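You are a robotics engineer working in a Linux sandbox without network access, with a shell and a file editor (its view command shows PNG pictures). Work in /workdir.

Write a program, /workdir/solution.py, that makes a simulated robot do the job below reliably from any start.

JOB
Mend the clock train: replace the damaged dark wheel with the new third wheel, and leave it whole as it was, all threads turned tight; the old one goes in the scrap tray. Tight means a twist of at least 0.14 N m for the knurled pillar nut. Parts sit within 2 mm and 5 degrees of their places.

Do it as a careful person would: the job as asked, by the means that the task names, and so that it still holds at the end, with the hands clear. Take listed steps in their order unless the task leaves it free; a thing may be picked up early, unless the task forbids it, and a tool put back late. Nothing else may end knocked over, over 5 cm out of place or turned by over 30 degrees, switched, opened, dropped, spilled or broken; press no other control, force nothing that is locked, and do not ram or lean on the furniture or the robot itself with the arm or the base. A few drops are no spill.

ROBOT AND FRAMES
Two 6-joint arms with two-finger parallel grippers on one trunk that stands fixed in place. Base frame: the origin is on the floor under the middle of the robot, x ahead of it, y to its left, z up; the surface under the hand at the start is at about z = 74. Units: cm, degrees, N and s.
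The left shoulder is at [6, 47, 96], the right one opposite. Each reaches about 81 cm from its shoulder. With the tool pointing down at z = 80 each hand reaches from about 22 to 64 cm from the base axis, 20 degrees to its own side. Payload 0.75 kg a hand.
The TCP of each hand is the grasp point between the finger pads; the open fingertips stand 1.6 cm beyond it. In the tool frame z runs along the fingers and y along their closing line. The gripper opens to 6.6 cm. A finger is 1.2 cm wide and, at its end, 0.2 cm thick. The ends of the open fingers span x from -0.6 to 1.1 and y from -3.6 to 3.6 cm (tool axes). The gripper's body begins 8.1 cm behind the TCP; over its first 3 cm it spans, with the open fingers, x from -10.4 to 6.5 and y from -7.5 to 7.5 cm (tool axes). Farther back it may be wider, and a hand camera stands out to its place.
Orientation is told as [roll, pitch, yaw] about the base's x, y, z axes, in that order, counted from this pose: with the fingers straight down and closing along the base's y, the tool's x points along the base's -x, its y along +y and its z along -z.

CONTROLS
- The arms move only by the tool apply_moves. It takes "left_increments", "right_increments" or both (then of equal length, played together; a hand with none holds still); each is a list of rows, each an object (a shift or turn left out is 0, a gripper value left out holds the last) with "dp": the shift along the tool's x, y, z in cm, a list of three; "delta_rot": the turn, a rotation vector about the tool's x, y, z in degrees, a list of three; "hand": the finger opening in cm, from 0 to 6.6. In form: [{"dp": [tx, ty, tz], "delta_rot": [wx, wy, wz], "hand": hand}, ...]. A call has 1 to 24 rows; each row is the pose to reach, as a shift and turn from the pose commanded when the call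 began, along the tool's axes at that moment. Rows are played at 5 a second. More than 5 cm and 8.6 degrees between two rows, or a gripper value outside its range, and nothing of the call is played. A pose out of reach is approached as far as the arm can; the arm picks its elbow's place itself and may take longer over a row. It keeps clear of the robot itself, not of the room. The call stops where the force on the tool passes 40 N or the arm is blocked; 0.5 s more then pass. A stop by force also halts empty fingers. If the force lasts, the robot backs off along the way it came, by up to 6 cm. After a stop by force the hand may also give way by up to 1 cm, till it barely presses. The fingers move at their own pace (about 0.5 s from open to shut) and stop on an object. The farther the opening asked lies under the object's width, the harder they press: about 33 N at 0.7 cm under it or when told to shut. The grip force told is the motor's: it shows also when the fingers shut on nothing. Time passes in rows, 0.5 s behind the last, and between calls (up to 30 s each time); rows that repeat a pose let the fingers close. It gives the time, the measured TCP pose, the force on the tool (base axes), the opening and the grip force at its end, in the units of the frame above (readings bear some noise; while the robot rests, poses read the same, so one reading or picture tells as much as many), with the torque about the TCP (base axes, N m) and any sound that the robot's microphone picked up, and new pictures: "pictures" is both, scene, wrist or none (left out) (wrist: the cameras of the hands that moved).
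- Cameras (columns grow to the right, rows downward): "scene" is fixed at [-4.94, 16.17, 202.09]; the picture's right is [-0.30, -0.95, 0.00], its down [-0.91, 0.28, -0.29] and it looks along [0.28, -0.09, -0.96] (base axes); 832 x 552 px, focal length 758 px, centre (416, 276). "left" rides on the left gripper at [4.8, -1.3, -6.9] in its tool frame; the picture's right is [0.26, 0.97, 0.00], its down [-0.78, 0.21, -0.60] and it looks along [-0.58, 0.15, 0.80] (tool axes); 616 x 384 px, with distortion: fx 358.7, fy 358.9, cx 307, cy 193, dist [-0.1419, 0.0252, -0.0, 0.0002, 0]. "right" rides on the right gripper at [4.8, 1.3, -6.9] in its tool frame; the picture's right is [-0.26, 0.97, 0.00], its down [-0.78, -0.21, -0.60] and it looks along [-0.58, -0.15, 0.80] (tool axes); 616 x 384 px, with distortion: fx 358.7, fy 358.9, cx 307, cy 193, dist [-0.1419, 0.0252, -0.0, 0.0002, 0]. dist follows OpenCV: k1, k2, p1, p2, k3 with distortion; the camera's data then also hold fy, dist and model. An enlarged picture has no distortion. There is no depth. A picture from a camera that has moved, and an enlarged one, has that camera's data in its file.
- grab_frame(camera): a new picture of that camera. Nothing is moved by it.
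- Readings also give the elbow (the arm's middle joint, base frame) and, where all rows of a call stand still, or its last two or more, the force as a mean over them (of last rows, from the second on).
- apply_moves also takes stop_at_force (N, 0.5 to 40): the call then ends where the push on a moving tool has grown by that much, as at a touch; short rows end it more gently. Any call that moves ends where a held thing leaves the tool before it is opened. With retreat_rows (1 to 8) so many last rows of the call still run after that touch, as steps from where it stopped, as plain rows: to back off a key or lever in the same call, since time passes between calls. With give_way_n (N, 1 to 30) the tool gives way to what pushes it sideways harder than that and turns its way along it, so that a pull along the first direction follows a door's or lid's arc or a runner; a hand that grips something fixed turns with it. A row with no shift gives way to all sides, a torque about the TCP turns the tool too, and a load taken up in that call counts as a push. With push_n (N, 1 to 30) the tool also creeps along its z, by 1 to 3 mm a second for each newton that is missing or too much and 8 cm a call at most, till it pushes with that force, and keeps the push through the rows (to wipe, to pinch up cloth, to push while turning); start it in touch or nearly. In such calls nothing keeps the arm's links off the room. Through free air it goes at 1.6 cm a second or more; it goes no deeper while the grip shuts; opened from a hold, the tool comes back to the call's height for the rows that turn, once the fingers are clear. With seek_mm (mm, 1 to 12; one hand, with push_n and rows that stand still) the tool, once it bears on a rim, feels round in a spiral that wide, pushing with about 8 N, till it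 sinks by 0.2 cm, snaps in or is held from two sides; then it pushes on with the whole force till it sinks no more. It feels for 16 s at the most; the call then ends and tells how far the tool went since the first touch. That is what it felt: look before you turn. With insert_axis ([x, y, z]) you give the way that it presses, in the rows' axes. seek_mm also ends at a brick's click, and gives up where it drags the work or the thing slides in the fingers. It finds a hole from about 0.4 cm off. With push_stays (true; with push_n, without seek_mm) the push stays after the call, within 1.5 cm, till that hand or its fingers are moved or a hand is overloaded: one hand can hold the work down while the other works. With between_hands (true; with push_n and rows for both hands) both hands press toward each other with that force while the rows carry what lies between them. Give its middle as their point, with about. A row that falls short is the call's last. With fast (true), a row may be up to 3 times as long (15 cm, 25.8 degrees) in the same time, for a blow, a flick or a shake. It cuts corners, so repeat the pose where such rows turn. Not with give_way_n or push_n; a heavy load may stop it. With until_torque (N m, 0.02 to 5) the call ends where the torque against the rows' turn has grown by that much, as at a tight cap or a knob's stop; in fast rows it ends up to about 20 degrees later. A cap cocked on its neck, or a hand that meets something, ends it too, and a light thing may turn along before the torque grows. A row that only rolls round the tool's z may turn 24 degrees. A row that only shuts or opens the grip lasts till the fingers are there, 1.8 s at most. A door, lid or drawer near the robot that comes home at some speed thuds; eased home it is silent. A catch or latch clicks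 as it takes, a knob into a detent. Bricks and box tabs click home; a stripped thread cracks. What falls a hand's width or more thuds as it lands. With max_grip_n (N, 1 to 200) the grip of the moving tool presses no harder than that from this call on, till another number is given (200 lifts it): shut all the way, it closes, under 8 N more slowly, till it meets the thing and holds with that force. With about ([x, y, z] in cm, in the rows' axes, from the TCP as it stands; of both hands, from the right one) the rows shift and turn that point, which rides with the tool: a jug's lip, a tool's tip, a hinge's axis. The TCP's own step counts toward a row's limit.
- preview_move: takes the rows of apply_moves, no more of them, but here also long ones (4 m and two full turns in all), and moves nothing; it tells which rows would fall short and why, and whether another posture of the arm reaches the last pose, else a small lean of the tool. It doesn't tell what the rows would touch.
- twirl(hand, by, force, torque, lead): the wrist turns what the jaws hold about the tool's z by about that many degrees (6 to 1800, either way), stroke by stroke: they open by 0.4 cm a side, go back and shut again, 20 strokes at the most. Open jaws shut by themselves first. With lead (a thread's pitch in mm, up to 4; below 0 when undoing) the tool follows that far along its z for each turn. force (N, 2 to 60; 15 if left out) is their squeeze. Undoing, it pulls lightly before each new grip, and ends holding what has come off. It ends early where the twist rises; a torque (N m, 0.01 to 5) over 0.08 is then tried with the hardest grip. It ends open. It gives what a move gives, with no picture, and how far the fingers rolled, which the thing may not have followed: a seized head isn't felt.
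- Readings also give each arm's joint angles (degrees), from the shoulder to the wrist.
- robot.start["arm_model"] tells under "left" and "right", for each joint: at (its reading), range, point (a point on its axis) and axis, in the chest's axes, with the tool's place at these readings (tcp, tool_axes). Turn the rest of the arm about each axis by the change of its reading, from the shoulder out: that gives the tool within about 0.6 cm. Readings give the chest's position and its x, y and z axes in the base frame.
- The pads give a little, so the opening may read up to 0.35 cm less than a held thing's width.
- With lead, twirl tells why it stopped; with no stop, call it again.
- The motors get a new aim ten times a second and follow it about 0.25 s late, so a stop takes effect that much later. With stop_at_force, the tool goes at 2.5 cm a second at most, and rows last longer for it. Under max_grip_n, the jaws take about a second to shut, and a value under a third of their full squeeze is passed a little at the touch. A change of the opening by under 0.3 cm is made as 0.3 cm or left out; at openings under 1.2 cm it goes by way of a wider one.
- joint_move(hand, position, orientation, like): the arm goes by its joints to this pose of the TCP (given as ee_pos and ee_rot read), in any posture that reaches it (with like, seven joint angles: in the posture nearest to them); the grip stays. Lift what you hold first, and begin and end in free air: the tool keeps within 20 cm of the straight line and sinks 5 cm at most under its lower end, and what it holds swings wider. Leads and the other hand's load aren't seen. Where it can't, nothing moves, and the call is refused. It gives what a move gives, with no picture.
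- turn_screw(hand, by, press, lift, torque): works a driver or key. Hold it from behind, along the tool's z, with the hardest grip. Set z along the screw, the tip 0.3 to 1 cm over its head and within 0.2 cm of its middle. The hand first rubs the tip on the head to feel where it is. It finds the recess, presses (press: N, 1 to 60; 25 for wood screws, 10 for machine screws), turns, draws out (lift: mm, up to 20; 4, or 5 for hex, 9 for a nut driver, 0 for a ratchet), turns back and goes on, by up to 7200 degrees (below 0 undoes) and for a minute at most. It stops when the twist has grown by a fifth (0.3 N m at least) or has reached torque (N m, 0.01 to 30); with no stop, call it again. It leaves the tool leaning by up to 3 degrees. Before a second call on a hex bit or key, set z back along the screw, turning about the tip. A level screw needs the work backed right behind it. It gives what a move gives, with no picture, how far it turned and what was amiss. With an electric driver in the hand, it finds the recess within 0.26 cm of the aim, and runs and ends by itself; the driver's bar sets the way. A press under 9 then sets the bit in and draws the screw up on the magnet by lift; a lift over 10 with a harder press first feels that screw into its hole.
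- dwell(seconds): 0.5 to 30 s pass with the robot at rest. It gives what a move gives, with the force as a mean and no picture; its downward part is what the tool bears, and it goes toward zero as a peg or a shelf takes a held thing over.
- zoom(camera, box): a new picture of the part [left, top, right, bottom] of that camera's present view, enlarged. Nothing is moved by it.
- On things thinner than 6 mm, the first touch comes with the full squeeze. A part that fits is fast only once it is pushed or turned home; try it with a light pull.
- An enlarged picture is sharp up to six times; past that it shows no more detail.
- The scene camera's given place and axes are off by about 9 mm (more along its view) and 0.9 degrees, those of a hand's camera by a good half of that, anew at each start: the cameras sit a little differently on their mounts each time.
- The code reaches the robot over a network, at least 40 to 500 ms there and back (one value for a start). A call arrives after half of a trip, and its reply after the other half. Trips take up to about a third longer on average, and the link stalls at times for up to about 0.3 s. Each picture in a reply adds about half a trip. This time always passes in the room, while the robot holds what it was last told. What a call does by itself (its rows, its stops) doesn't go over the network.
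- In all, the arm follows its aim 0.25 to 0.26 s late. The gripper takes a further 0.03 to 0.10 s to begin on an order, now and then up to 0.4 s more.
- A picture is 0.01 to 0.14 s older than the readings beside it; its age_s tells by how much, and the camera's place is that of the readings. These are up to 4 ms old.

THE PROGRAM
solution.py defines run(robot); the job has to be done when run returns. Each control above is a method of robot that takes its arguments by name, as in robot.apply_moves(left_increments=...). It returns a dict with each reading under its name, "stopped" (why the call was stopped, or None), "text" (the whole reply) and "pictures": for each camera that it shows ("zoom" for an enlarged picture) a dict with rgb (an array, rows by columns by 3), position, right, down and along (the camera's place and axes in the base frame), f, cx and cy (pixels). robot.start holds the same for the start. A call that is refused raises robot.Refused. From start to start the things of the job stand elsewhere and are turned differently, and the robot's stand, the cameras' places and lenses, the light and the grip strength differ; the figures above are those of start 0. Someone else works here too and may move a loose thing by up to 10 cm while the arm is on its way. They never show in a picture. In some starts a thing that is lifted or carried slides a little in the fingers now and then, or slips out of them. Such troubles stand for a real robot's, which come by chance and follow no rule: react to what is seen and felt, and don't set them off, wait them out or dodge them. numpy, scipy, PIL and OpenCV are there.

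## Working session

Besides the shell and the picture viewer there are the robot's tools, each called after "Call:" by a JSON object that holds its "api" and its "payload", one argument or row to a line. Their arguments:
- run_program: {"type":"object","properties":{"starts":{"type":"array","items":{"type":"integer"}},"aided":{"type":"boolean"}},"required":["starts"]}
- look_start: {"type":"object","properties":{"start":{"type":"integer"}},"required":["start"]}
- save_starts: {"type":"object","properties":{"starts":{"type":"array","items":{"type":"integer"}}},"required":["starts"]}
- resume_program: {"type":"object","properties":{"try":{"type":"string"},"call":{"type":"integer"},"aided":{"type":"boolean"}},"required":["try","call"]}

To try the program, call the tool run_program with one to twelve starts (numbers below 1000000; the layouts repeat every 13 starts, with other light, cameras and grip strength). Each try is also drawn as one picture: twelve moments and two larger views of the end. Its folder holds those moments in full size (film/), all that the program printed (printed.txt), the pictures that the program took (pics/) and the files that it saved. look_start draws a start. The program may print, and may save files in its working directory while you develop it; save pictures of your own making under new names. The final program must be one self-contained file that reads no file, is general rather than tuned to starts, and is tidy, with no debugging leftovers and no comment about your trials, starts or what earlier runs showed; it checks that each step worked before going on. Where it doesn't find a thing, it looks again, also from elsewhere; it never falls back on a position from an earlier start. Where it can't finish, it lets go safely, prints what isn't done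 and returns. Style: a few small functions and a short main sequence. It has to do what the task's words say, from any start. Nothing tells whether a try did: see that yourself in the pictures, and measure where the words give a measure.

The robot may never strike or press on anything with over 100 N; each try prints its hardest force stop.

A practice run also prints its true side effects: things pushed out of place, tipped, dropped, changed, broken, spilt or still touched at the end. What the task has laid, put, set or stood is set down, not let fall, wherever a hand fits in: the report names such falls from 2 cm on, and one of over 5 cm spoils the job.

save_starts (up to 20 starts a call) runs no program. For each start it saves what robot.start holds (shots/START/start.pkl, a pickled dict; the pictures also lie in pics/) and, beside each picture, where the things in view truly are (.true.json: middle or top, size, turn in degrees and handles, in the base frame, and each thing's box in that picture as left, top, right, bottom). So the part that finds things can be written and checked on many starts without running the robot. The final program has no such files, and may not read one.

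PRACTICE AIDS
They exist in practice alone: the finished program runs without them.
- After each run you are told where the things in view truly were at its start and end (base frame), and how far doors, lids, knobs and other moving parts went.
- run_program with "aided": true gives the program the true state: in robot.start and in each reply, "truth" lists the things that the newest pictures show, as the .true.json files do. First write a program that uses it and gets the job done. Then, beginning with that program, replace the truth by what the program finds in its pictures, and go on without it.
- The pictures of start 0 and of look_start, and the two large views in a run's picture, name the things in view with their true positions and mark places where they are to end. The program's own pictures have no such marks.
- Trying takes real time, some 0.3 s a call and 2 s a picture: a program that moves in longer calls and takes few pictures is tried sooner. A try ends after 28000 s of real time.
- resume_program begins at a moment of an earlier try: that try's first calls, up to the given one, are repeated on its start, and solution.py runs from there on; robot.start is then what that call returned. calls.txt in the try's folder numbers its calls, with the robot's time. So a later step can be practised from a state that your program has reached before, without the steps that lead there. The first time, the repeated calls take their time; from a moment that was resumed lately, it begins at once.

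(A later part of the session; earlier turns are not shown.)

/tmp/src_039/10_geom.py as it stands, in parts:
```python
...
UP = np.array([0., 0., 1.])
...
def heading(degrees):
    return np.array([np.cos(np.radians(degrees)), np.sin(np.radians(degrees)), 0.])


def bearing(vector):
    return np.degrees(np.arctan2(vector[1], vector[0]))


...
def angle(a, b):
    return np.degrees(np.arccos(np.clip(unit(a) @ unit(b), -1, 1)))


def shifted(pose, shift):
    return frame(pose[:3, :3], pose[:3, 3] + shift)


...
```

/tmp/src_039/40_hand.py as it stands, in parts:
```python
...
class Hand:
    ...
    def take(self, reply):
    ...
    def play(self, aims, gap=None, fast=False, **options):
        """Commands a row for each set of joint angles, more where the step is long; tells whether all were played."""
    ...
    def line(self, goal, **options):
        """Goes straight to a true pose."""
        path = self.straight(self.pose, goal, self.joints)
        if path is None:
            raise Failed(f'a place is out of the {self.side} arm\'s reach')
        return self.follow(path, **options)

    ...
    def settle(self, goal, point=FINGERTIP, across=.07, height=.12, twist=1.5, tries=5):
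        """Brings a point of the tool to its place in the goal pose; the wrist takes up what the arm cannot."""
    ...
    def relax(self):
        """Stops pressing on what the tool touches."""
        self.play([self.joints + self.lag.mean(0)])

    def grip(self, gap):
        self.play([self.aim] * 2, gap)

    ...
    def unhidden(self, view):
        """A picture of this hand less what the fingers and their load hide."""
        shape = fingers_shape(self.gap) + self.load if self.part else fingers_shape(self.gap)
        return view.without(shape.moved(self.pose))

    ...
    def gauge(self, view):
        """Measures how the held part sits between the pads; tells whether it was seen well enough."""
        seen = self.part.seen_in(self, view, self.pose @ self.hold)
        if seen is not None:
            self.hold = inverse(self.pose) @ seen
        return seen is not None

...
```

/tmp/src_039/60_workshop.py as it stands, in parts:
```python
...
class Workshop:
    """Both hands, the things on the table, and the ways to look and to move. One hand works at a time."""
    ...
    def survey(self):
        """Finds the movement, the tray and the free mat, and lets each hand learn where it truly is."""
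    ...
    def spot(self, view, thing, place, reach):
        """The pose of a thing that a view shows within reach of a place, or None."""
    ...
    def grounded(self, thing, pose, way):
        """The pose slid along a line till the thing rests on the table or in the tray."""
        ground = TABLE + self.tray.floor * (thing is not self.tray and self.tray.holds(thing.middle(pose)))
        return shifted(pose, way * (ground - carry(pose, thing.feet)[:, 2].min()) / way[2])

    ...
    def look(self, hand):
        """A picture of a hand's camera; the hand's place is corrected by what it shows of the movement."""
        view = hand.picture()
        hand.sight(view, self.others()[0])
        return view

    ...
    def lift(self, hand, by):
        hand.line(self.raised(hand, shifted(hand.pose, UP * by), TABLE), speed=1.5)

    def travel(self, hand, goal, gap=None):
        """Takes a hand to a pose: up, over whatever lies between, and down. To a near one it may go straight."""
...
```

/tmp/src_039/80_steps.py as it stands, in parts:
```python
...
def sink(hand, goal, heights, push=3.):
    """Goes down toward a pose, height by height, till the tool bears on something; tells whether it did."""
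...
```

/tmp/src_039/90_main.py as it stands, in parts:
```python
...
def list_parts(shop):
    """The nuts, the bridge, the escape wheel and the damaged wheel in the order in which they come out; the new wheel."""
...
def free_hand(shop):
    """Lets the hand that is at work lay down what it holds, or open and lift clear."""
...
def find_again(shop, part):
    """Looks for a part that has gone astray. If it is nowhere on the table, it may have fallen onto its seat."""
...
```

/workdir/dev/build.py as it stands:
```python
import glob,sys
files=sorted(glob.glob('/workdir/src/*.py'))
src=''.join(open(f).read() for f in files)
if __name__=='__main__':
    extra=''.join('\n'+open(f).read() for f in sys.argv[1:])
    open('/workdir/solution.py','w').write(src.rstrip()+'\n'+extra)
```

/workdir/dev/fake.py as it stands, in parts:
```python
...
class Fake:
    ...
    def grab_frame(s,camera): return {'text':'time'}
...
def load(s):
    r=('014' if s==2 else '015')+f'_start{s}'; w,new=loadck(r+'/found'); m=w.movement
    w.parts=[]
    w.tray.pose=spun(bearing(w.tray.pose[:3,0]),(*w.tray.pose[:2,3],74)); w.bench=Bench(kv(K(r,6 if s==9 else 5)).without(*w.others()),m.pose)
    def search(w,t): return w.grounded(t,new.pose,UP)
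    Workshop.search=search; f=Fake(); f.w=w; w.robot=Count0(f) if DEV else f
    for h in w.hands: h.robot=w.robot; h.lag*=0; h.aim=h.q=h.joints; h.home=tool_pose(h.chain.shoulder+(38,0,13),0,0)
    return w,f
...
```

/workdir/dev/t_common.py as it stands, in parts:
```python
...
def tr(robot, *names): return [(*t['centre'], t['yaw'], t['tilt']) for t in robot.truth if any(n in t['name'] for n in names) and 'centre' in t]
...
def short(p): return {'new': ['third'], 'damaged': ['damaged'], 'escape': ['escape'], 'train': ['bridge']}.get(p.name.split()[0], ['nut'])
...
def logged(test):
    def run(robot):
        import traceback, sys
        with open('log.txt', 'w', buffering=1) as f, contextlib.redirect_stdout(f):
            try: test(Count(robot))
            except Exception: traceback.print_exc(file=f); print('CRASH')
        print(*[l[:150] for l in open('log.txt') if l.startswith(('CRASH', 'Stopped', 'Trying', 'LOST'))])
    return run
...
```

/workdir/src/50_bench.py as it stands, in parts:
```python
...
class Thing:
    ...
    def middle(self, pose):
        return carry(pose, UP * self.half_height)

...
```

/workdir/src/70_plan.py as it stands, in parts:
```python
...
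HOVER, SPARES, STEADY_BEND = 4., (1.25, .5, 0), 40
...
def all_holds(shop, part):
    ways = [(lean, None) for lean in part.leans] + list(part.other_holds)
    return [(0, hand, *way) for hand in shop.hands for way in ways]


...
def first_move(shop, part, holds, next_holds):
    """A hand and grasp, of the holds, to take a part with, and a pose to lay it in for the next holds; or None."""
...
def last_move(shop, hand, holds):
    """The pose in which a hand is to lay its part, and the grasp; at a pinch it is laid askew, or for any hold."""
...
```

```bash
cd /workdir && cat src/60_workshop.py dev/t_common.py dev/t11.py dev/t13.py
```

```text
# ---------------------------------------------------------------- finding things and moving about

class Workshop:
    """Both hands, the things on the table, and the ways to look and to move. One hand works at a time."""
    SEARCH_PLACES = [(x, y) for x in (32, 54) for y in (-24, 0, 24)]

    def __init__(self, robot):
        self.robot, self.busy, self.parts = robot, None, []
        self.camera_fix, self.gains = np.eye(4), np.ones(3)
        self.hands = [Hand(robot, side) for side in ('right', 'left')]
        self.movement, self.tray = Movement(), Tray()

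    def survey(self):
        """Finds the movement, the tray and the free mat, and lets each hand learn where it truly is."""
        for hand in self.hands:
            hand.jump(hand.home)
        view = self.overview()
        self.gains = view.balance()
        self.bench = Bench(view, spun(90, (*np.mean(self.SEARCH_PLACES, 0), TABLE)))
        seen = self.search(self.movement)
        self.movement.pose = spun(bearing(seen[:3, 0]), (*seen[:2, 3], TABLE))
        self.camera_fix = self.movement.pose @ inverse(seen)
        self.tray.pose = self.search(self.tray)
        view = self.overview()
        self.bench, self.first_picture = Bench(view.without(*self.others()), self.movement.pose), view.rgb
        self.hands = [hand for hand in self.hands[::-1] if self.calibrate(hand)]
        if not self.hands:
            raise Failed('no hand camera shows the movement')

    def viewpoints(self, hand, target):
        """The poses from which a hand's camera sees a point from afar."""
        point = hand.mount[:3, 3] + 28 * hand.mount[:3, :3] @ unit([0, -.1, 1])
        poses = [tool_pose(target, bearing(target - hand.chain.shoulder) + yaw, lean, point)
                 for lean in (-8, 4, 16) for yaw in (-15, 15, -40, 40)]
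        relief = self.relief()
        return [pose for pose in poses if relief.allows(hand, pose, hand.gap, 5, 25)]

    def calibrate(self, hand):
        """Looks at the movement, if need be from several places; tells whether it was made out."""
        for pose in self.viewpoints(hand, carry(self.movement.pose, UP * 4))[:4]:
            self.travel(hand, pose)
            view = hand.picture()
            hand.gains = hand.gains * view.balance()
            if hand.find_mount(view) and hand.sight(view, self.movement.bulk):
                self.check_direction(view)
                return True
        return False

    def check_direction(self, view):
        """Turns the movement's frame round if the bridge's jewels lie the other way."""
        rings = np.vstack([circle(.3, NUT_SEAT, x) for x in ARBORS.values()])
        self.movement.pose = max((self.movement.pose @ spun(half) for half in (0, 180)),
                                 key=lambda pose: view.share(carry(pose, rings), 'no brass'))

    def loose_parts(self):
        return [part for part in self.parts if not part.fitted and all(hand.part is not part for hand in self.hands)]

    def others(self, thing=None):
        """The shapes of all that stands on the table, but for one thing and what the hands hold."""
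        self.movement.fitted = {part.key for part in self.parts if part.fitted} if self.parts else self.movement.fitted
        things = [self.movement, self.tray] + self.loose_parts()
        shapes = [each.bulk for each in things if each is not thing and each.pose is not None]
        if thing in self.parts and thing.fitted:
            shapes[0] = movement_shape(self.movement.fitted - {thing.key}).moved(self.movement.pose)
        return shapes

    def relief(self, thing=None, spare=0):
        return Relief(self.bench, self.others(thing), spare)

    def scene_view(self, reply):
        view = View(next(iter(reply['pictures'].values())), self.gains)
        view.pose = self.camera_fix @ view.pose
        return view

    def overview(self):
        self.park()
        return self.scene_view(self.robot.grab_frame(camera='scene'))

    def close_up(self, overview, place, radius=14):
        self.park()
        size = np.array(overview.valid.shape[::-1])
        half = np.minimum(size / size[1] * radius * overview.f / np.linalg.norm(place - overview.pose[:3, 3]), size / 2)
        middle = np.clip(overview.project(place), half, size - half)
        return self.scene_view(self.robot.zoom(camera='scene', box=np.r_[middle - half, middle + half].astype(int).tolist()))

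    def masked(self, view, thing):
        """A view less the things that could be taken for the given one."""
        solids = [solid for shape in self.others(thing) for solid in shape.solids if solid[0] not in ('wood', 'red')]
        return view.without(Shape(solids)) if solids else view

    def spot(self, view, thing, place, reach):
        """The pose of a thing that a view shows within reach of a place, or None."""
        spread = [1, 1, 1.2, 1, 1, 6] if thing is self.movement else [.8, .8, .6, *thing.wobble]
        view = self.masked(view, thing)
        fit = locate(view, thing.shape, thing.guesses(place), reach, spread)
        pose = thing.borne_out(view, fit.pose) if fit.support > .5 and fit.count > thing.least_edges else None
        if pose is None or thing is self.movement:
            return pose
        return self.grounded(thing, pose, thing.middle(pose) - view.pose[:3, 3])

    def grounded(self, thing, pose, way):
        """The pose slid along a line till the thing rests on the table or in the tray."""
        ground = TABLE + self.tray.floor * (thing is not self.tray and self.tray.holds(thing.middle(pose)))
        return shifted(pose, way * (ground - carry(pose, thing.feet)[:, 2].min()) / way[2])

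    def outlooks(self, thing):
        """The scene camera's view, then the hands' from place to place; each with its places and a closer look.

        What has gone astray is only sought where the scene has changed.
        """
        overview = self.overview()
        if thing.astray:
            change = np.abs(cv2.blur(np.log((overview.rgb + 20) / (self.first_picture + 20)), (3, 3))).max(2)
            overview.valid *= cv2.dilate(np.uint8(change > .25), np.ones((19, 19), np.uint8))
        yield overview, self.SEARCH_PLACES, lambda place: self.close_up(overview, place)
        for place in self.SEARCH_PLACES:
            options = [(hand, pose) for hand in self.hands for pose in self.viewpoints(hand, np.r_[place, TABLE])[:1]]
            if options:
                hand, pose = min(options, key=lambda option: abs(option[0].chain.shoulder[1] - place[1]))
                self.travel(hand, pose)
                view = hand.unhidden(hand.picture())
                yield view, [place], lambda _: view

    def search(self, thing):
        """Looks for a thing all over the table, and gives its pose."""
        for view, places, closer in self.outlooks(thing):
            guesses, tried = [pose for place in places for poses in thing.guesses(place) for pose in poses], []
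            for pose in candidates(self.masked(view, thing), thing.shape, guesses, 13):
                place = thing.middle(pose)
                if len(tried) < len(places) + 1 and all(np.linalg.norm(place - other) > 3 for other in tried):
                    tried.append(place)
                    found = self.spot(closer(place), thing, place, 3)
                    if found is not None:
                        return found
        raise Failed(f'the {thing.name} is nowhere to be seen')

    def review(self, things):
        """Finds things anew, in case they were moved. One that does not show keeps its last place."""
        view = self.overview()
        for thing in things:
            place = thing.middle(thing.pose)
            seen = self.spot(self.close_up(view, place), thing, place, 4)
            with contextlib.suppress(Failed):
                thing.pose = self.search(thing) if seen is None else seen

    def look(self, hand):
        """A picture of a hand's camera; the hand's place is corrected by what it shows of the movement."""
        view = hand.picture()
        hand.sight(view, self.others()[0])
        return view

    def raised(self, hand, pose, height):
        """The pose lifted till fingers and load are at a height, and drawn in as far as the arm's length demands."""
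        pose = shifted(pose, UP * max(0, height - carry(pose, hand.lowest_points()).min(0)[2]))
        for _ in range(12):
            joints = hand.joints_for(pose)
            if joints is not None and joints[2] > 14:
                break
            pose = shifted(pose, .6 * unit((hand.chain.shoulder - pose[:3, 3]) * [1, 1, 0]))
        return pose

    def lift(self, hand, by):
        hand.line(self.raised(hand, shifted(hand.pose, UP * by), TABLE), speed=1.5)

    def travel(self, hand, goal, gap=None):
        """Takes a hand to a pose: up, over whatever lies between, and down. To a near one it may go straight."""
        if self.busy is not hand:
            self.park()
        self.busy, relief = hand, self.relief()
        for height in [TABLE] * int(np.linalg.norm((goal - hand.pose)[:3, 3]) < 4) + [86, 91, 97, 103]:
            first, second = (self.raised(hand, pose, height) for pose in (hand.pose, goal))
            up, top = hand.straight(hand.pose, first, hand.joints), hand.joints_for(second)
            down = None if top is None else hand.straight(second, goal, top)
            if up and down and relief.passable(hand, up[-1], top):
                return hand.follow(up + [top] + down, gap=gap)
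        raise Failed(f'the {hand.side} hand finds no free way')

    def come_over(self, hand, part, goal, gap=None):
        """Takes a hand over a part's place. Leaning over a stud, its camera sees little, so it first looks from farther back."""
        back = shifted(goal, goal[:3, 2] * [-18, -18, 0] + UP)
        on_stud = isinstance(part, Nut) and (part.fitted or hand.part is part)
        if on_stud and angle(goal[:3, 2], -UP) > 10 and self.relief().allows(hand, back, hand.gap):
            self.travel(hand, back, gap)
            self.look(hand)
        self.travel(hand, goal, gap)

    def park(self):
        """Takes the hand that is at work out of the way."""
        if self.busy:
            self.travel(self.busy, self.busy.home)
            self.busy = None
import pickle, time
np.set_printoptions(precision=2, suppress=True, linewidth=200)
class Count:
    def __init__(s, robot, n=0): s.__dict__.update(r=robot, n=n, start=robot.start, Refused=robot.Refused, last=robot.start, truth={})
    def __getattr__(s, k):
        f = getattr(s.r, k)
        def g(**kw):
            s.n += 1; r = f(**kw)
            if 'time' in r: s.last = r
            if 'pictures' in r and r['pictures']: s.truth = r.get('truth', [])
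            x = [l for l in r['text'].split('\n') if not l.startswith(('left', 'right', 'chest', 'time'))]
            if 'first touch: ' in r['text']: s.went = eval(r['text'].split('first touch: ')[1].split(']')[0] + ']')
            if x and k not in ('grab_frame', 'zoom'): print('   >>', ' | '.join(x).replace('; the commanded pose is now the measured one', '')[:200])
            return r
        return g
class Pk(pickle.Pickler):
    def persistent_id(s, o):
        if isinstance(o, Count): return 'robot'
        if isinstance(o, (Fit, View)): return 'none'
        if isinstance(o, type) and o.__name__ in globals() and globals()[o.__name__] is o and o.__module__ == Hand.__module__: return 'cls:' + o.__name__
def checkpoint(robot, name, obj):
    with open(name + '.ck', 'wb') as f: Pk(f).dump((robot.n, obj))
    print('CHECKPOINT', name, 'call', robot.n, 't', robot.last['time'])
def restore(robot, path):
    class U(pickle.Unpickler):
        def persistent_load(s, i): return robot if i == 'robot' else None if i == 'none' else globals()[i[4:]]
    robot.n, obj = U(open('/workdir/runs/' + path + '.ck', 'rb')).load()
    for o in [obj] + obj.hands: o.__dict__.setdefault('gains', np.ones(3))
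    return obj
KEEP = [0]
def keep(tag, view, **k):
    KEEP[0] += 1
    pickle.dump(dict(tag=tag, rgb=view.rgb.astype(np.uint8), valid=view.valid, f=view.f, centre=view.centre, vpose=view.pose, **k), open('k%03d_%s.pkl' % (KEEP[0], tag), 'wb'))
    return KEEP[0]
def tr(robot, *names): return [(*t['centre'], t['yaw'], t['tilt']) for t in robot.truth if any(n in t['name'] for n in names) and 'centre' in t]
def trp(h, part):
    T = tr(h.robot, *short(part)); c = part.middle(h.pose @ h.hold); W = h.robot.W if 'W' in h.robot.__dict__ else None
    if not T or W is None: return ''
    t = min(T, key=lambda t: np.linalg.norm(carry(W, t[:3]) - c)); return 'err(tool) %s tilt %s' % (h.pose[:3, :3].T @ (carry(W, t[:3]) - c), t[4])
def short(p): return {'new': ['third'], 'damaged': ['damaged'], 'escape': ['escape'], 'train': ['bridge']}.get(p.name.split()[0], ['nut'])
def wrapm(owner, name):
    def deco(w):
        f = getattr(owner, name) if not isinstance(owner, dict) else owner[name]
        def g(*a, **k): return w(f, *a, **k)
        if isinstance(owner, dict): owner[name] = g
        else: setattr(owner, name, g)
    return deco
FITS = []
@wrapm(Fit, '__init__')
def _(f, s, *a, **k): f(s, *a, **k); FITS.append(s); del FITS[:-8]
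@wrapm(Hand, 'sight')
def _(f, h, view, shape):
    FITS.clear(); before = h.pose; ok = f(h, view, shape); fit = max(FITS, key=lambda e: e.merit)
    n = keep('look', view, side=h.side, pose=h.pose, mount=h.mount, gap=h.gap, hold=h.hold, part=h.part and h.part.name, solids=shape.solids, truth=h.robot.truth)
    print('  sight k%d' % n, h.side[0], 't', h.robot.last['time'], ok, difference(h.pose, before), 'sup %.2f n %d' % (fit.support, fit.count), 'sd', np.sqrt(np.diag(fit.doubt))[:3]); return ok
@wrapm(Hand, 'find_mount')
def _(f, h, views):
    FITS.clear(); before = h.mount; ok = f(h, views); print('  mount', h.side, ok, difference(h.mount, before), 'sup %.2f' % max(e.support for e in FITS)); return ok
@wrapm(Hand, 'gauge')
def _(f, h, view, *a):
    FITS.clear(); before = h.hold; ok = f(h, view, *a); fit = max(FITS, key=lambda e: e.merit) if FITS else None; P = h.pose @ h.hold
    print('  gauge', ok, difference(h.hold, before), 'at', h.hold[:3, 3], 'sup %.2f n %d' % (fit.support, fit.count) if fit else '', 'tilt %.1f' % angle(P[:3, 2], UP), trp(h, h.part)); return ok
LOCATED = [None]
@wrapm(globals(), 'locate')
def _(f, *a): LOCATED[0] = f(*a); return LOCATED[0]
@wrapm(Workshop, 'spot')
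def _(f, w, view, thing, place, *a):
    FITS.clear(); t = time.process_time(); pose = f(w, view, thing, place, *a); fit = LOCATED[0]
    n = keep('spot', view, name=thing.name, place=place, fitpose=fit.pose, others=[s.solids for s in w.others(thing)], truth=w.robot.truth)
    print('  spot k%d' % n, thing.name, pose is not None, thing.middle(fit.pose), 'az %.0f tilt %.0f' % (bearing(fit.pose[:3, 2 if 'wheel' in thing.name else 0]), angle(fit.pose[:3, 2], UP)), 'sup %.2f n %d cpu %.1f' % (fit.support, fit.count, time.process_time() - t)); return pose
def state(h, tag, G=None, P=FINGERTIP):
    print(tag, 't', h.robot.last['time'], carry(h.pose, P) - (0 if G is None else carry(G, P)), 'gap', h.gap, h.squeeze, 'F', h.force, 'T', h.torque)
@wrapm(globals(), 'peck')
def _(f, w, h, seat):
    r = f(w, h, seat); v = h.picture(); n = keep('peck', v, side=h.side, pose=h.pose, mount=h.mount, gap=h.gap, hold=h.hold, part=h.part.name, seat=seat, truth=h.robot.truth)
    print(' PECK k%d' % n, 'aim', carry(inverse(h.part.seat), seat[:3, 3]), 'is', carry(inverse(h.part.seat), (h.pose @ h.hold)[:3, 3]), 'rise %.2f' % r, trp(h, h.part)); return r
@wrapm(Hand, 'settle')
def _(f, h, goal, point=FINGERTIP, *a, **k):
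    t = h.robot.last['time']; r = f(h, goal, point, *a, **k); print('  settle', r, carry(h.pose, point) - carry(goal, point), difference(h.pose, goal)[3:], 'dt %.1f' % (h.robot.last['time'] - t)); return r
@wrapm(Wrench, 'stroke')
def _(f, s, *a, **k):
    h = s.hand; off = s.offset()
    try: return f(s, *a, **k)
    finally: print('   stroke t', h.robot.last['time'], 'undone %.2f J3 %.0f' % (s.nut.undone, h.joints[2]), off, s.offset(), 'F', h.force, 'Tz', h.torque[2], h.gap, h.squeeze, getattr(h, 'felt', ''))
@wrapm(Wrench, 'comes_off')
def _(f, s):
    b = s.hand.pose; log = []; line = s.hand.line
    def spy(*a, **k): line(*a, **k); log.append('%.2f/%.0fN' % (carry(s.hand.pose - b, FINGERTIP)[2], s.hand.force[2]))
    s.hand.line = spy
    try: r = f(s)
    finally: del s.hand.line
    print('   pull', r, log); return r
@wrapm(Wrench, 'start_over')
def _(f, s): print('   START OVER', s.offset(), s.hand.gap); f(s)
@wrapm(Wrench, 'tighten')
def _(f, s, twist):
    near = lambda: (s.hand.picture(), min(tr(s.hand.robot, 'nut') or [(0, 0)], key=lambda t: np.linalg.norm(t[:2] - s.nut.seat[:2, 3])))[1]
    b = near(); r = f(s, twist); print('   tighten', r, '%.2f' % twist, 'T', s.hand.torque, 'axial %.2f' % (s.hand.torque @ -s.hand.pose[:3, 2]), b, near()); return r
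@wrapm(globals(), 'persist')
def _(f, w, step, part):
    print('==', step.__name__, part.name, 't', w.robot.last['time'], time.strftime('%H:%M')); f(w, step, part); checkpoint(w.robot, '%s%d' % (step.__name__, w.parts.index(part)), w)
@wrapm(globals(), 'fetch')
def _(f, w, part):
    h = w.busy if w.busy and w.busy.part is part else f(w, part); checkpoint(w.robot, 'held%d' % w.parts.index(part), w); return h
main = run
def go_on(robot, path, steps):
    w = restore(robot, path)
    for step, i in steps: persist(w, step, w.parts[i])
    w.park()
FITS_ALL = [(fit, i) for i in (5, 3, 2, 1, 0)]
@wrapm(Hand, 'feel')
def _(f, h, point, place):
    b = h.pose; m = (place - carry(b, point)) @ b[:3, 1]; f(h, point, place); h.felt = '%.2f>%.2f' % (m, (place - carry(h.pose, point)) @ b[:3, 1])
@wrapm(Hand, 'play')
def _(f, h, aims, *a, **k):
    if 'seek_mm' not in k: return f(h, aims, *a, **k)
    out = unit((h.part.seat[:3, 3] - h.chain.shoulder) * [1, 1, 0]); B = np.array([out, np.cross(UP, out), UP])
    where = lambda: B @ (h.pose @ h.hold - h.part.seat)[:3, 3]
    print(' SEEK from', where(), 'F', h.force, 'lag', (h.aim - h.joints)[:3]); t = h.robot.last['time']; h.robot.went = None
    r = f(h, aims, *a, **k); h.robot.grab_frame(camera=h.side)
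    print('   touch', where() - B @ h.robot.went if h.robot.went else None, 'end', where(), 'dt %.1f' % (h.robot.last['time'] - t), 'stopped', not r, 'F', h.force, trp(h, h.part)); return r
@wrapm(Hand, 'stay')
def _(f, h):
    p, t = h.pose, h.robot.last['time']; f(h); print('   stay', difference(h.pose, p)[:3], 'dt %.1f' % (h.robot.last['time'] - t), 'F', h.force)

def logged(test):
    def run(robot):
        import traceback, sys
        with open('log.txt', 'w', buffering=1) as f, contextlib.redirect_stdout(f):
            try: test(Count(robot))
            except Exception: traceback.print_exc(file=f); print('CRASH')
        print(*[l[:150] for l in open('log.txt') if l.startswith(('CRASH', 'Stopped', 'Trying', 'LOST'))])
    return run
@wrapm(globals(), 'list_parts')
def _(f, w):
    b = [t for t in w.robot.start.get('truth', []) if t['name'] == 'train bridge']
    if b: w.robot.W = w.movement.pose @ inverse(spun(b[0]['yaw'], (*b[0]['centre'][:2], 74)))
    return f(w)
@wrapm(globals(), 'resting_pose')
def _(f, w, h, part, grasp, holds, spare):
    t = time.process_time(); p = f(w, h, part, grasp, holds, spare)
    print('  rest', h.side[0], 'spare', spare, None if p is None else part.middle(p), '' if p is None else 'tool tilt %.0f slack %.1f' % (angle((p @ grasp)[:3, 2], -UP), h.chain.slack(p @ grasp)), 'cpu %.1f' % (time.process_time() - t)); return p
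PLAYS = []
@wrapm(Hand, 'play')
def _(f, h, aims, *a, **k):
    import sys
    names = []; fr = sys._getframe()
    while fr:
        if fr.f_code.co_name not in ('g', '_', 'play', 'follow'): names.append(fr.f_code.co_name)
        fr = fr.f_back
    rec = dict(side=h.side, t=h.robot.last['time'], aim0=h.aim, q0=h.joints, aims=np.array(aims), lag=h.lag.copy(), p0=h.pose, F0=h.force, part=h.part and h.part.name, gap=a[0] if a else k.get('gap'), opts=list(k), who=names[:3], hold=h.hold)
    try: return f(h, aims, *a, **k)
    finally:
        rec.update(aim1=h.aim, q1=h.joints, p1=h.pose, F1=h.force, T1=h.torque, stopped=h.reply.get('stopped'), t1=h.robot.last['time'])
        with open('plays.pkl', 'ab') as out: pickle.dump(rec, out)
run = logged(main)
def true_place(w, part):
    w.overview(); T = tr(w.robot, *short(part)); W = w.movement.pose @ inverse(spun(-90, (38.5, -6, 74)))
    if not T: return part.middle(part.pose), None, None
    t = min(T, key=lambda t: np.linalg.norm(carry(W, t[:3]) - part.middle(part.pose))); return carry(W, t[:3]), t[3], t[4]
def drag_test(w, hand, part, point, way, press, lean=0):
    before = true_place(w, part); top = carry(part.pose, point)
    goal = tool_pose(top, bearing(way) + 90, lean, FINGERTIP)
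    goal = min((tool_pose(top, bearing(way) + q, lean, FINGERTIP) for q in (90, -90)), key=lambda g: effort(hand, g))
    w.travel(hand, shifted(goal, UP * HOVER), 0); w.look(hand)
    hand.line(shifted(goal, UP * 1), speed=1); hand.settle(shifted(goal, UP * .7), across=.12)
    f0 = hand.force; hit = sink(hand, goal, np.r_[.5, .15:-1.5:-.2], press); state(hand, 'pressed %s' % hit, goal)
    low = hand.chain.forward(hand.aim - hand.lag.mean(0))[0]; deep = (low - hand.reading)[2, 3]
    hand.line(shifted(hand.pose, way), speed=.4, free=False) if 0 else None
    start = shifted(hand.pose, UP * deep)
    path = hand.straight(start, shifted(start, way), hand.joints_for(start, hand.joints))
    hand.play([hand.aim_at(q, hand.joints) for q in np.linspace(hand.joints_for(start, hand.joints), path[-1], 8)]); state(hand, 'dragged', goal)
    w.lift(hand, HOVER); after = true_place(w, part)
    print('LOST drag', part.name[:5], press, 'deep %.2f' % deep, 'way', way[:2], 'moved', (after[0] - before[0])[:2], after[1] - before[1], after[2])
    part.pose = shifted(part.pose, (after[0] - before[0]) * [1, 1, 0]); w.review([part])
def pictures(w, hand, part, tag):
    place = part.middle(part.pose); view = w.overview(); keep(tag + 'S', w.close_up(view, place), truth=w.robot.truth, place=place, ppose=part.pose)
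    out = bearing(place - hand.chain.shoulder)
    for yaw, lean in ((0, 0), (60, 20), (-70, 30), (0, -30)):
        pose = tool_pose(place + UP * 4, out + yaw, lean, FINGERTIP); pose = shifted(pose, pose[:3, 2] * [-5, -5, 0])
        if w.relief(part).allows(hand, pose, 5.8):
            w.travel(hand, pose, 5.8); keep(tag + 'H', hand.unhidden(w.look(hand)), truth=w.robot.truth, place=place, ppose=part.pose)
def test(robot):
    w = restore(robot, '035_start44/side'); bridge = w.parts[2]; nut = w.parts[1]
    right = [h for h in w.hands if h.side == 'right'][0]; left = [h for h in w.hands if h.side == 'left'][0]
    rests = [frame(turn([0, 90, 0]), (-.7, 0, 1.08)), frame(turn([0, 180, 0]), (0, 0, 1.4))]
    spot0 = Workshop.spot
    for lean, tip, tag in ((123, 157, 'over'),):
        holds = [(0, h, way * lean, None if lean < 45 else .8) for h in w.hands for way in (1, -1) for lean in (108, 123)]
        def tipping(grasp):
            tipped = swung(np.eye(4), UP * .7, (0, tip, 0)); return shifted(tipped, -UP * carry(tipped, Nut.feet)[:, 2].min())
        nut.tipping = tipping; nut.seen_in = lambda *a: None
        for _ in range(4):
            hand, grasp, pose = first_move(w, nut, holds, fitting_holds(w, nut))
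            if take(w, hand, nut, grasp): break
        Workshop.spot = lambda w, v, t, p, r: t.pose if t is nut else spot0(w, v, t, p, r)
        lay(w, hand, fitting_holds(w, nut)); az = bearing(nut.pose[:3, 2]); place, yaw, tilt = true_place(w, nut)
        print('LOST', tag, 'laid at', nut.middle(nut.pose), 'is', place, yaw, tilt, 'az %.0f' % az)
        nut.pose = spun(az, (*place[:2], 74)) @ rests[tag == 'over']; del nut.tipping, nut.seen_in
        pictures(w, hand, nut, tag); w.park(); checkpoint(robot, tag, w)
run = logged(test)
```

```bash
cd /workdir && python3 dev/rolls.py '039' | tail -40; cat dev/rolls.py; python3 -c "
import json
d=json.load(open('shots/0/pics/000_scene.true.json'))
for t in (d if isinstance(d,list) else d.get('things',d)): print(t)
" | cut -c1-260
```

```text
039_start31 esc roll   60 tilt 70>72 dz -0.04 dy -0.03 Fz 9
039_start38 esc roll -106 tilt 70>73 dz 0.01 dy 0.00 Fz 9 | new roll   -2 tilt 60>62 dz -0.00 dy 0.02 Fz 5
039_start39 esc roll   -6 tilt 70>76 dz 0.01 dy -0.05 Fz 8 | new roll  -26 tilt 59>47? dz -0.00 dy 0.06 Fz 7 | new roll   24 tilt 59>61 dz 0.02 dy 0.04 Fz 8 | esc roll   -0 tilt 70>75 dz 0.01 dy 0.00 Fz 8 | esc roll  168 tilt 70>86 dz -0.00 dy -0.01 Fz 8 | esc roll  -15 tilt 70>75 dz -0.01 dy -0.04 Fz 11 | esc roll    3 tilt 70>75 dz 0.01 dy -0.02 Fz 8 | esc roll  180 tilt 70>86 dz -0.01 dy -0.04 Fz 8 | esc roll    1 tilt 70>74 dz -0.01 dy -0.05 Fz 6 | esc roll  -52 tilt 70>74? dz 0.01 dy -0.01 Fz 11 | esc roll  169 tilt 70>86 dz 0.03 dy 0.02 Fz 9 | esc roll  169 tilt 70>84 dz -0.01 dy -0.02 Fz 10 | esc roll -180 tilt 70>85 dz 0.01 dy -0.00 Fz 5 | esc roll -178 tilt 70>85 dz 0.01 dy 0.04 Fz 8 | esc roll  -57 tilt 70>74? dz 0.00 dy -0.01 Fz 7 | esc roll   13 tilt 70>74 dz -0.00 dy 0.00 Fz 9
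039_start41 esc roll   -0 tilt 70>73 dz -0.07 dy 0.01 Fz 6 | new roll  -72 tilt 60>49? dz 0.00 dy 0.03 Fz 10 | new roll  -14 tilt 60>61 dz -0.16 dy -0.12 Fz 9
039_start43 esc roll   -0 tilt 70>73 dz 0.05 dy 0.08 Fz 6 | esc roll    2 tilt 70>73 dz -0.06 dy 0.09 Fz 8
039_start47 esc roll    0 tilt 70>73 dz -0.00 dy -0.01 Fz 6 | new roll   10 tilt 60>62 dz 0.01 dy -0.04 Fz 7
039_start54 esc roll   -6 tilt 70>121 dz 0.04 dy -0.01 Fz 7 | new roll   -3 tilt 60>60 dz -0.03 dy -0.04 Fz 4 | esc roll   -2 tilt 71>73 dz 0.01 dy 0.00 Fz 9 | esc roll   -1 tilt 70>73 dz 0.01 dy 0.00 Fz 6 | esc roll  175 tilt 70>77 dz 0.01 dy -0.00 Fz 5
039_start55 esc roll   -0 tilt 70>73 dz 0.00 dy -0.03 Fz 6
039_start56 esc roll   -0 tilt 70>72 dz 0.06 dy 0.00 Fz 6
039_start57 esc roll   -3 tilt 70>73 dz 0.01 dy -0.01 Fz 6 | new roll -128 tilt 59>123 dz 0.00 dy -0.02 Fz 5 | esc roll   12 tilt 71>73 dz -0.02 dy 0.02 Fz 5 | esc roll   37 tilt 70>72 dz 0.01 dy 0.04 Fz 6 | esc roll    0 tilt 71>64 dz 0.00 dy 0.01 Fz 4
039_start58 esc roll -105 tilt 71>75 dz 0.00 dy -0.01 Fz 5 | new roll   -1 tilt 60>60 dz 0.01 dy -0.01 Fz 5 | esc roll  -12 tilt 71>73 dz 0.01 dy -0.04 Fz 7 | esc roll   -1 tilt 71>72 dz 0.02 dy 0.02 Fz 6
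039_start59 esc roll   -5 tilt 70>122 dz 0.01 dy -0.00 Fz 8
"""How far laid wheels rolled: python3 dev/rolls.py GLOB"""
exec(open('/workdir/dev/env.py').read())
import re
for d in sorted(glob.glob('/workdir/runs/'+sys.argv[1]+'_start*')):
    r=d.split('/')[-1]; P=plays(r); L=open(d+'/log.txt').read().split('\n'); out=[]
    for i,p in enumerate(P):
        if p['who'][:2]==['relax','let_go'] and 'wheel' in (P[i-1]['part'] or '') and 'dam' not in P[i-1]['part'] and P[i-1]['who'][1]=='sink' and carry(p['p1'],FINGERTIP)[2]<78.5:
            W=p['p1']@P[i-1]['hold']; g=P[i+1]
            k=[j for j,l in enumerate(L) if l.startswith('  sight') and float(l.split(' t ')[1].split()[0])>p['t']]
            m=k and re.search(r'(True|False) .* az (\S+) tilt (\S+)',L[k[0]+1])
            if m: out.append('%s roll %4.0f tilt %.0f>%s%s dz %.2f dy %.2f Fz %.0f'%(P[i-1]['part'][:3],wrap(float(m[2])-bearing(W[:3,2])),angle(W[:3,2],UP),m[3],'' if m[1]=='True' else '?',(g['p1']-g['p0'])[2,3],(g['p1']-g['p0'])[:3,3]@g['p0'][:3,1],P[i-1]['F1'][2]))
    print(r,' | '.join(out))
{'name': 'spring barrel', 'centre': [38.5, 8.2, 78.9], 'size': [6.2, 6.2, 6.6], 'yaw': -90.0, 'tilt': 0, 'foot_top_z': [75.6, 82.2], 'box': [371, 227, 410, 265]}
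{'name': 'centre wheel', 'centre': [38.5, 4.5, 78.9], 'size': [5.2, 5.2, 6.6], 'yaw': -90.0, 'tilt': 0, 'foot_top_z': [75.6, 82.2], 'box': [395, 220, 428, 252]}
{'name': 'third wheel', 'centre': [30.8, 17.0, 75.7], 'size': [4.4, 4.4, 6.6], 'yaw': 88.0, 'tilt': 60, 'foot_top_z': [71.5, 80.0], 'box': [340, 291, 367, 317]}
{'name': 'escape wheel', 'centre': [38.5, -1.6, 78.9], 'size': [3.3, 3.3, 6.6], 'yaw': -90.0, 'tilt': 0, 'foot_top_z': [75.6, 82.2], 'box': [436, 213, 456, 234]}
{'name': 'train bridge', 'centre': [38.5, 4.0, 81.8], 'size': [19.4, 2.0, 0.4], 'yaw': -90.0, 'tilt': 0, 'foot_top_z': [81.6, 82.0], 'box': [360, 210, 468, 250]}
{'name': 'knurled pillar nut', 'centre': [38.5, 12.7, 82.7], 'size': [2.1, 2.1, 1.3], 'yaw': -90.0, 'tilt': 0, 'foot_top_z': [82.0, 83.3], 'box': [359, 234, 370, 249]}
{'name': 'knurled pillar nut', 'centre': [38.5, -4.7, 82.7], 'size': [2.1, 2.1, 1.3], 'yaw': -90.0, 'tilt': 0, 'foot_top_z': [82.0, 83.3], 'box': [456, 205, 470, 219]}
{'name': 'damaged dark wheel', 'centre': [38.5, 1.3, 78.9], 'size': [4.4, 4.4, 6.6], 'yaw': -90.0, 'tilt': 0, 'foot_top_z': [75.6, 82.2], 'box': [416, 215, 444, 243]}
{'name': 'scrap', 'top': [35.5, -16.5, 74.4], 'size': [10.4, 12.4], 'yaw': -90.0}
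{'name': 'scrap tray', 'centre': [35.5, -16.5, 75.2], 'size': [11.0, 13.0, 2.4], 'yaw': -90.0, 'tilt': 0, 'foot_top_z': [74.0, 76.4], 'box': [489, 184, 572, 267]}
{'name': 'wheel block', 'centre': [36.0, 23.0, 75.0], 'size': [6.4, 15.0, 2.0], 'yaw': -90.0, 'tilt': 0, 'foot_top_z': [74.0, 76.0], 'box': [284, 242, 343, 333]}
{'name': 'leaflet', 'centre': [60.8, 6.8, 87.3], 'size': [42.0, 19.3, 26.5], 'yaw': -101.0, 'tilt': 0, 'foot_top_z': [74.0, 100.5], 'box': [211, 15, 484, 200]}
{'name': 'sweep hand', 'centre': [25.5, 43.5, 76.1], 'size': [0.9, 7.0, 0.4], 'yaw': -90.0, 'tilt': 0, 'foot_top_z': [75.9, 76.3]}
```

View /workdir/start0/pics/000_scene.png

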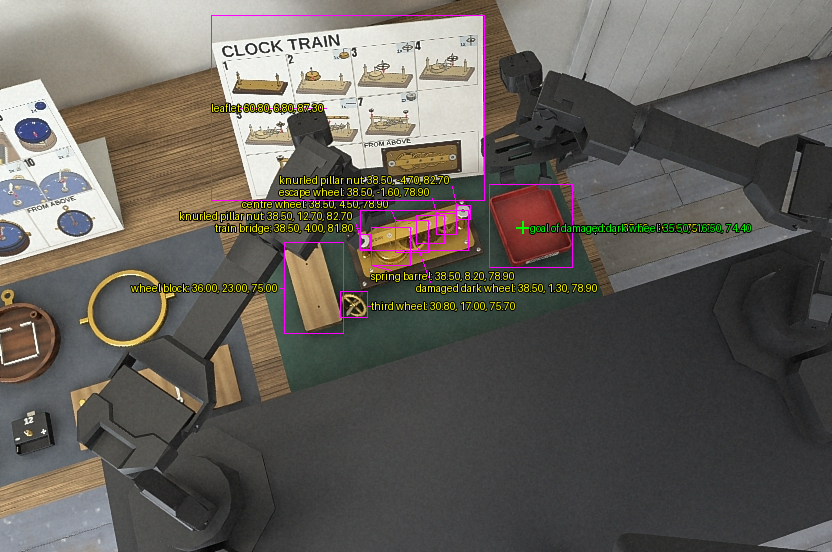

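```bash
cd /workdir && cat > dev/t14.py <<'EOF'
import random
def snap(h, part):
    h.robot.grab_frame(camera=h.side); T = tr(h.robot, *short(part))
    return np.array(T[0], float) if T else np.full(5, np.nan)
VAR = ['A']
def lay(shop, hand, holds):
    part = hand.part; v = VAR[0]
    pose, grasp = last_move(shop, hand, holds)
    shop.travel(hand, shifted(pose @ grasp, UP * HOVER)); shop.look(hand)
    s0 = snap(hand, part); out = []
    def note(tag):
        s = snap(hand, part); d = s[:3] - note.ref[:3]; B = np.array([heading(bearing(pose[:3, 2])), heading(bearing(pose[:3, 2]) + 90), UP])
        out.append('%s %s t%.0f' % (tag, np.round(B @ d, 1), s[4]))
    hit = sink(hand, pose @ grasp, np.r_[.7, .15:-.9:-.25]) if v != 'C' else None
    if v == 'C':
        hand.line(shifted(pose @ grasp, UP * .7), speed=1, free=False); hand.settle(shifted(pose @ grasp, UP * .2), across=.3, height=.1, twist=3)
    note.ref = snap(hand, part); out.append('%s hit %s z %.2f Fz %.0f tilt %.0f>%.0f zc %.1f' % (v, hit, (hand.pose - pose @ grasp)[2, 3], hand.force[2], s0[4], note.ref[4], note.ref[2]))
    part.pose, hand.part = shop.grounded(part, pose, UP), None
    if v != 'C': hand.relax(); note('rel')
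    if v == 'E': hand.play([hand.aim] * 3, 0, max_grip_n=1.5); note('soft'); hand.play([hand.aim] * 2, 3, max_grip_n=200)
    elif v == 'B': hand.grip(1.2); note('1.2'); hand.grip(3)
    else: hand.grip(3)
    note('open'); hand.robot.dwell(seconds=1.5); note('wait')
    shop.lift(hand, HOVER); note('lift')
    print('REL', ' | '.join(out))
    seen = shop.spot(hand.unhidden(shop.look(hand)), part, part.middle(part.pose), 4)
    part.pose = part.pose if seen is None else seen
def test(robot):
    w = Workshop(robot); w.survey(); parts = list_parts(w); part = parts[5]
    holds = [(0, h, 27, None) for h in w.hands]
    for i in range(12):
        VAR[0] = 'ABEC'[i % 4] if i else 'A'
        try:
            for _ in range(3):
                move = first_move(w, part, holds, holds) or first_move(w, part, all_holds(w, part), holds)
                if take(w, move[0], part, move[1]): break
            hand, grasp, pose = move
            w.travel(hand, shifted(pose @ grasp, UP * HOVER)); hand.gauge(w.look(hand))
            print('HOLD lean %.0f' % angle(grasp[:3, 2], -UP)); lay(w, hand, holds)
        except Failed as e:
            print('LOST', e); free_hand(w); find_again(w, part)
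run = logged(test)
EOF
python3 dev/build.py dev/t_common.py dev/t14.py && sed -n 1,200p dev/fake.py | head -60
```

```text
"""Offline run of the whole program on a kinematic fake robot (no pictures)."""
exec(open('/workdir/dev/env.py').read())
import traceback,os
DEV=[a for a in sys.argv[1:] if not a.isdigit()]; sys.argv=[a for a in sys.argv if a not in DEV]
if DEV:
    os.chdir('/tmp'); exec(open('/workdir/dev/t_common.py').read()+open('/workdir/dev/'+DEV[0]+'.py').read()); keep=lambda *a,**k:0; checkpoint=lambda *a:None; Count0=Count; Count=lambda r:r.w.robot
class Fake:
    class Refused(Exception): pass
    def __init__(s): s.t=0; s.n=0; s.start={'time':0}
    def grab_frame(s,camera): return {'text':'time'}
    def reply(s,h,gap,stopped=None,F=0,T=0):
        P=h.chain.forward(h.q)[0]; p=h.side+'_'
        return {'text':'time','time':round(s.t,1),p+'ee_pos':P[:3,3],p+'ee_rot':Rotation.from_matrix(P[:3,:3]@TOOL_DOWN).as_euler('xyz',degrees=True),p+'finger_gap':gap,p+'grasp_force':0,p+'wrist_force':[0,0,F],p+'ft_torque':[0,0,T],p+'joint angles':np.insert(h.q,2,0),'stopped':stopped}
    def joint_move(s,hand,position,orientation,like):
        h=[h for h in s.w.hands if h.side==hand][0]; s.t+=1; s.n+=1; T=h.torque[2]
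        h.q=h.chain.solve(frame(Rotation.from_euler('xyz',orientation,degrees=True).as_matrix()@TOOL_DOWN,position),h.joints); return s.reply(h,h.gap)
    def apply_moves(s,left_increments=None,right_increments=None,fast=False,until_torque=None,push_n=None,seek_mm=None,insert_axis=None):
        if seek_mm:
            h=s.w.busy; P=h.pose@h.hold; h.q=h.joints_for(shifted(h.pose,h.part.seat[:3,3]+UP*.6-P[:3,3]),h.joints); s.t+=10; h.part.u=6.1
            return s.reply(h,h.gap,'sank')
        rows=left_increments or right_increments; h=[h for h in s.w.hands if h.side==('left' if left_increments else 'right')][0]
        A=h.chain.forward(h.aim)[0]; q=h.aim; s.t+=.2*len(rows)+.7; s.n+=1; prev=np.eye(4); y0=yaw_of(h.pose); dy=0
        for r in rows:
            S=frame(turn(r['delta_rot']),r['dp']); d=difference(S,prev); prev=S
            assert np.linalg.norm(d[:3])<(15 if fast else 5) and np.linalg.norm(d[3:])<(25.8 if fast else 8.6),d
            q=h.chain.solve(A@S,q); assert q is not None
            y1=yaw_of(h.pose_at(q)); dy+=wrap(y1-y0); y0=y1
        h.q=q; gap=rows[-1].get('hand',h.gap); tip=carry(h.pose_at(q),FINGERTIP); T=0; stop=None
        if 'hand' in rows[-1]:
            near=min(s.w.parts,key=lambda p:np.linalg.norm(p.middle(p.pose)-tip)+9*(p.name=='new wheel' and s.w.parts[4].fitted)) if s.w.parts else None
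            nuts=[p for p in s.w.parts[:2] if np.linalg.norm(p.middle(p.seat)-tip)<2]
            if nuts and nuts[0].fitted or nuts and h.part is None: near=nuts[0]
            gap=max(gap,near.width-.07) if near else gap
            if nuts and gap<2.2:
                n=nuts[0]; n.u=min(max(getattr(n,'u',0)+dy/360,0),6.1)
                if n.u==0 and dy<0: T=.31; stop='torque' if until_torque else None
        elif h.part is None and 2<gap<2.2:
            n=[p for p in s.w.parts[:2] if np.linalg.norm(p.middle(p.seat)-tip)<3]
            if n and n[0].u<6.1: h.q=h.joints
        F=0
        if h.part and h.part.name!='x':
            P=h.pose_at(q)@h.hold; low=carry(P,h.part.feet)[:,2].min()
            if low<74.0: F=6
            if isinstance(h.part,Nut) and not h.part.fitted and np.linalg.norm((P-h.part.seat)[:2,3])<1:
                top=1.0 if np.linalg.norm((P-h.part.seat)[:2,3])>.1 else .65; r=P[2,3]-h.part.seat[2,3]
                if r<top: F=6; h.q=h.joints_for(shifted(h.pose_at(q),UP*(top-r)),q)
        return s.reply(h,gap,stop,F,T)
Hand.picture=lambda h: type('V',(),dict(share=lambda *a:1))(); Hand.sight=lambda *a:True; Hand.gauge=lambda *a:True; Hand.unhidden=lambda h,v:v; Hand.note_lag=lambda *a:None
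place_is_free=lambda *a:True; Workshop.spot=lambda w,v,t,p,r:t.pose; Workshop.review=lambda w,t:w.park(); Workshop.survey=lambda w:None
def load(s):
    r=('014' if s==2 else '015')+f'_start{s}'; w,new=loadck(r+'/found'); m=w.movement
    w.parts=[]
    w.tray.pose=spun(bearing(w.tray.pose[:3,0]),(*w.tray.pose[:2,3],74)); w.bench=Bench(kv(K(r,6 if s==9 else 5)).without(*w.others()),m.pose)
    def search(w,t): return w.grounded(t,new.pose,UP)
    Workshop.search=search; f=Fake(); f.w=w; w.robot=Count0(f) if DEV else f
    for h in w.hands: h.robot=w.robot; h.lag*=0; h.aim=h.q=h.joints; h.home=tool_pose(h.chain.shoulder+(38,0,13),0,0)
    return w,f
R0=resting_pose; SP=[]
def resting_pose(w,h,part,g,holds,spare):
    p=R0(w,h,part,g,holds,spare)
```

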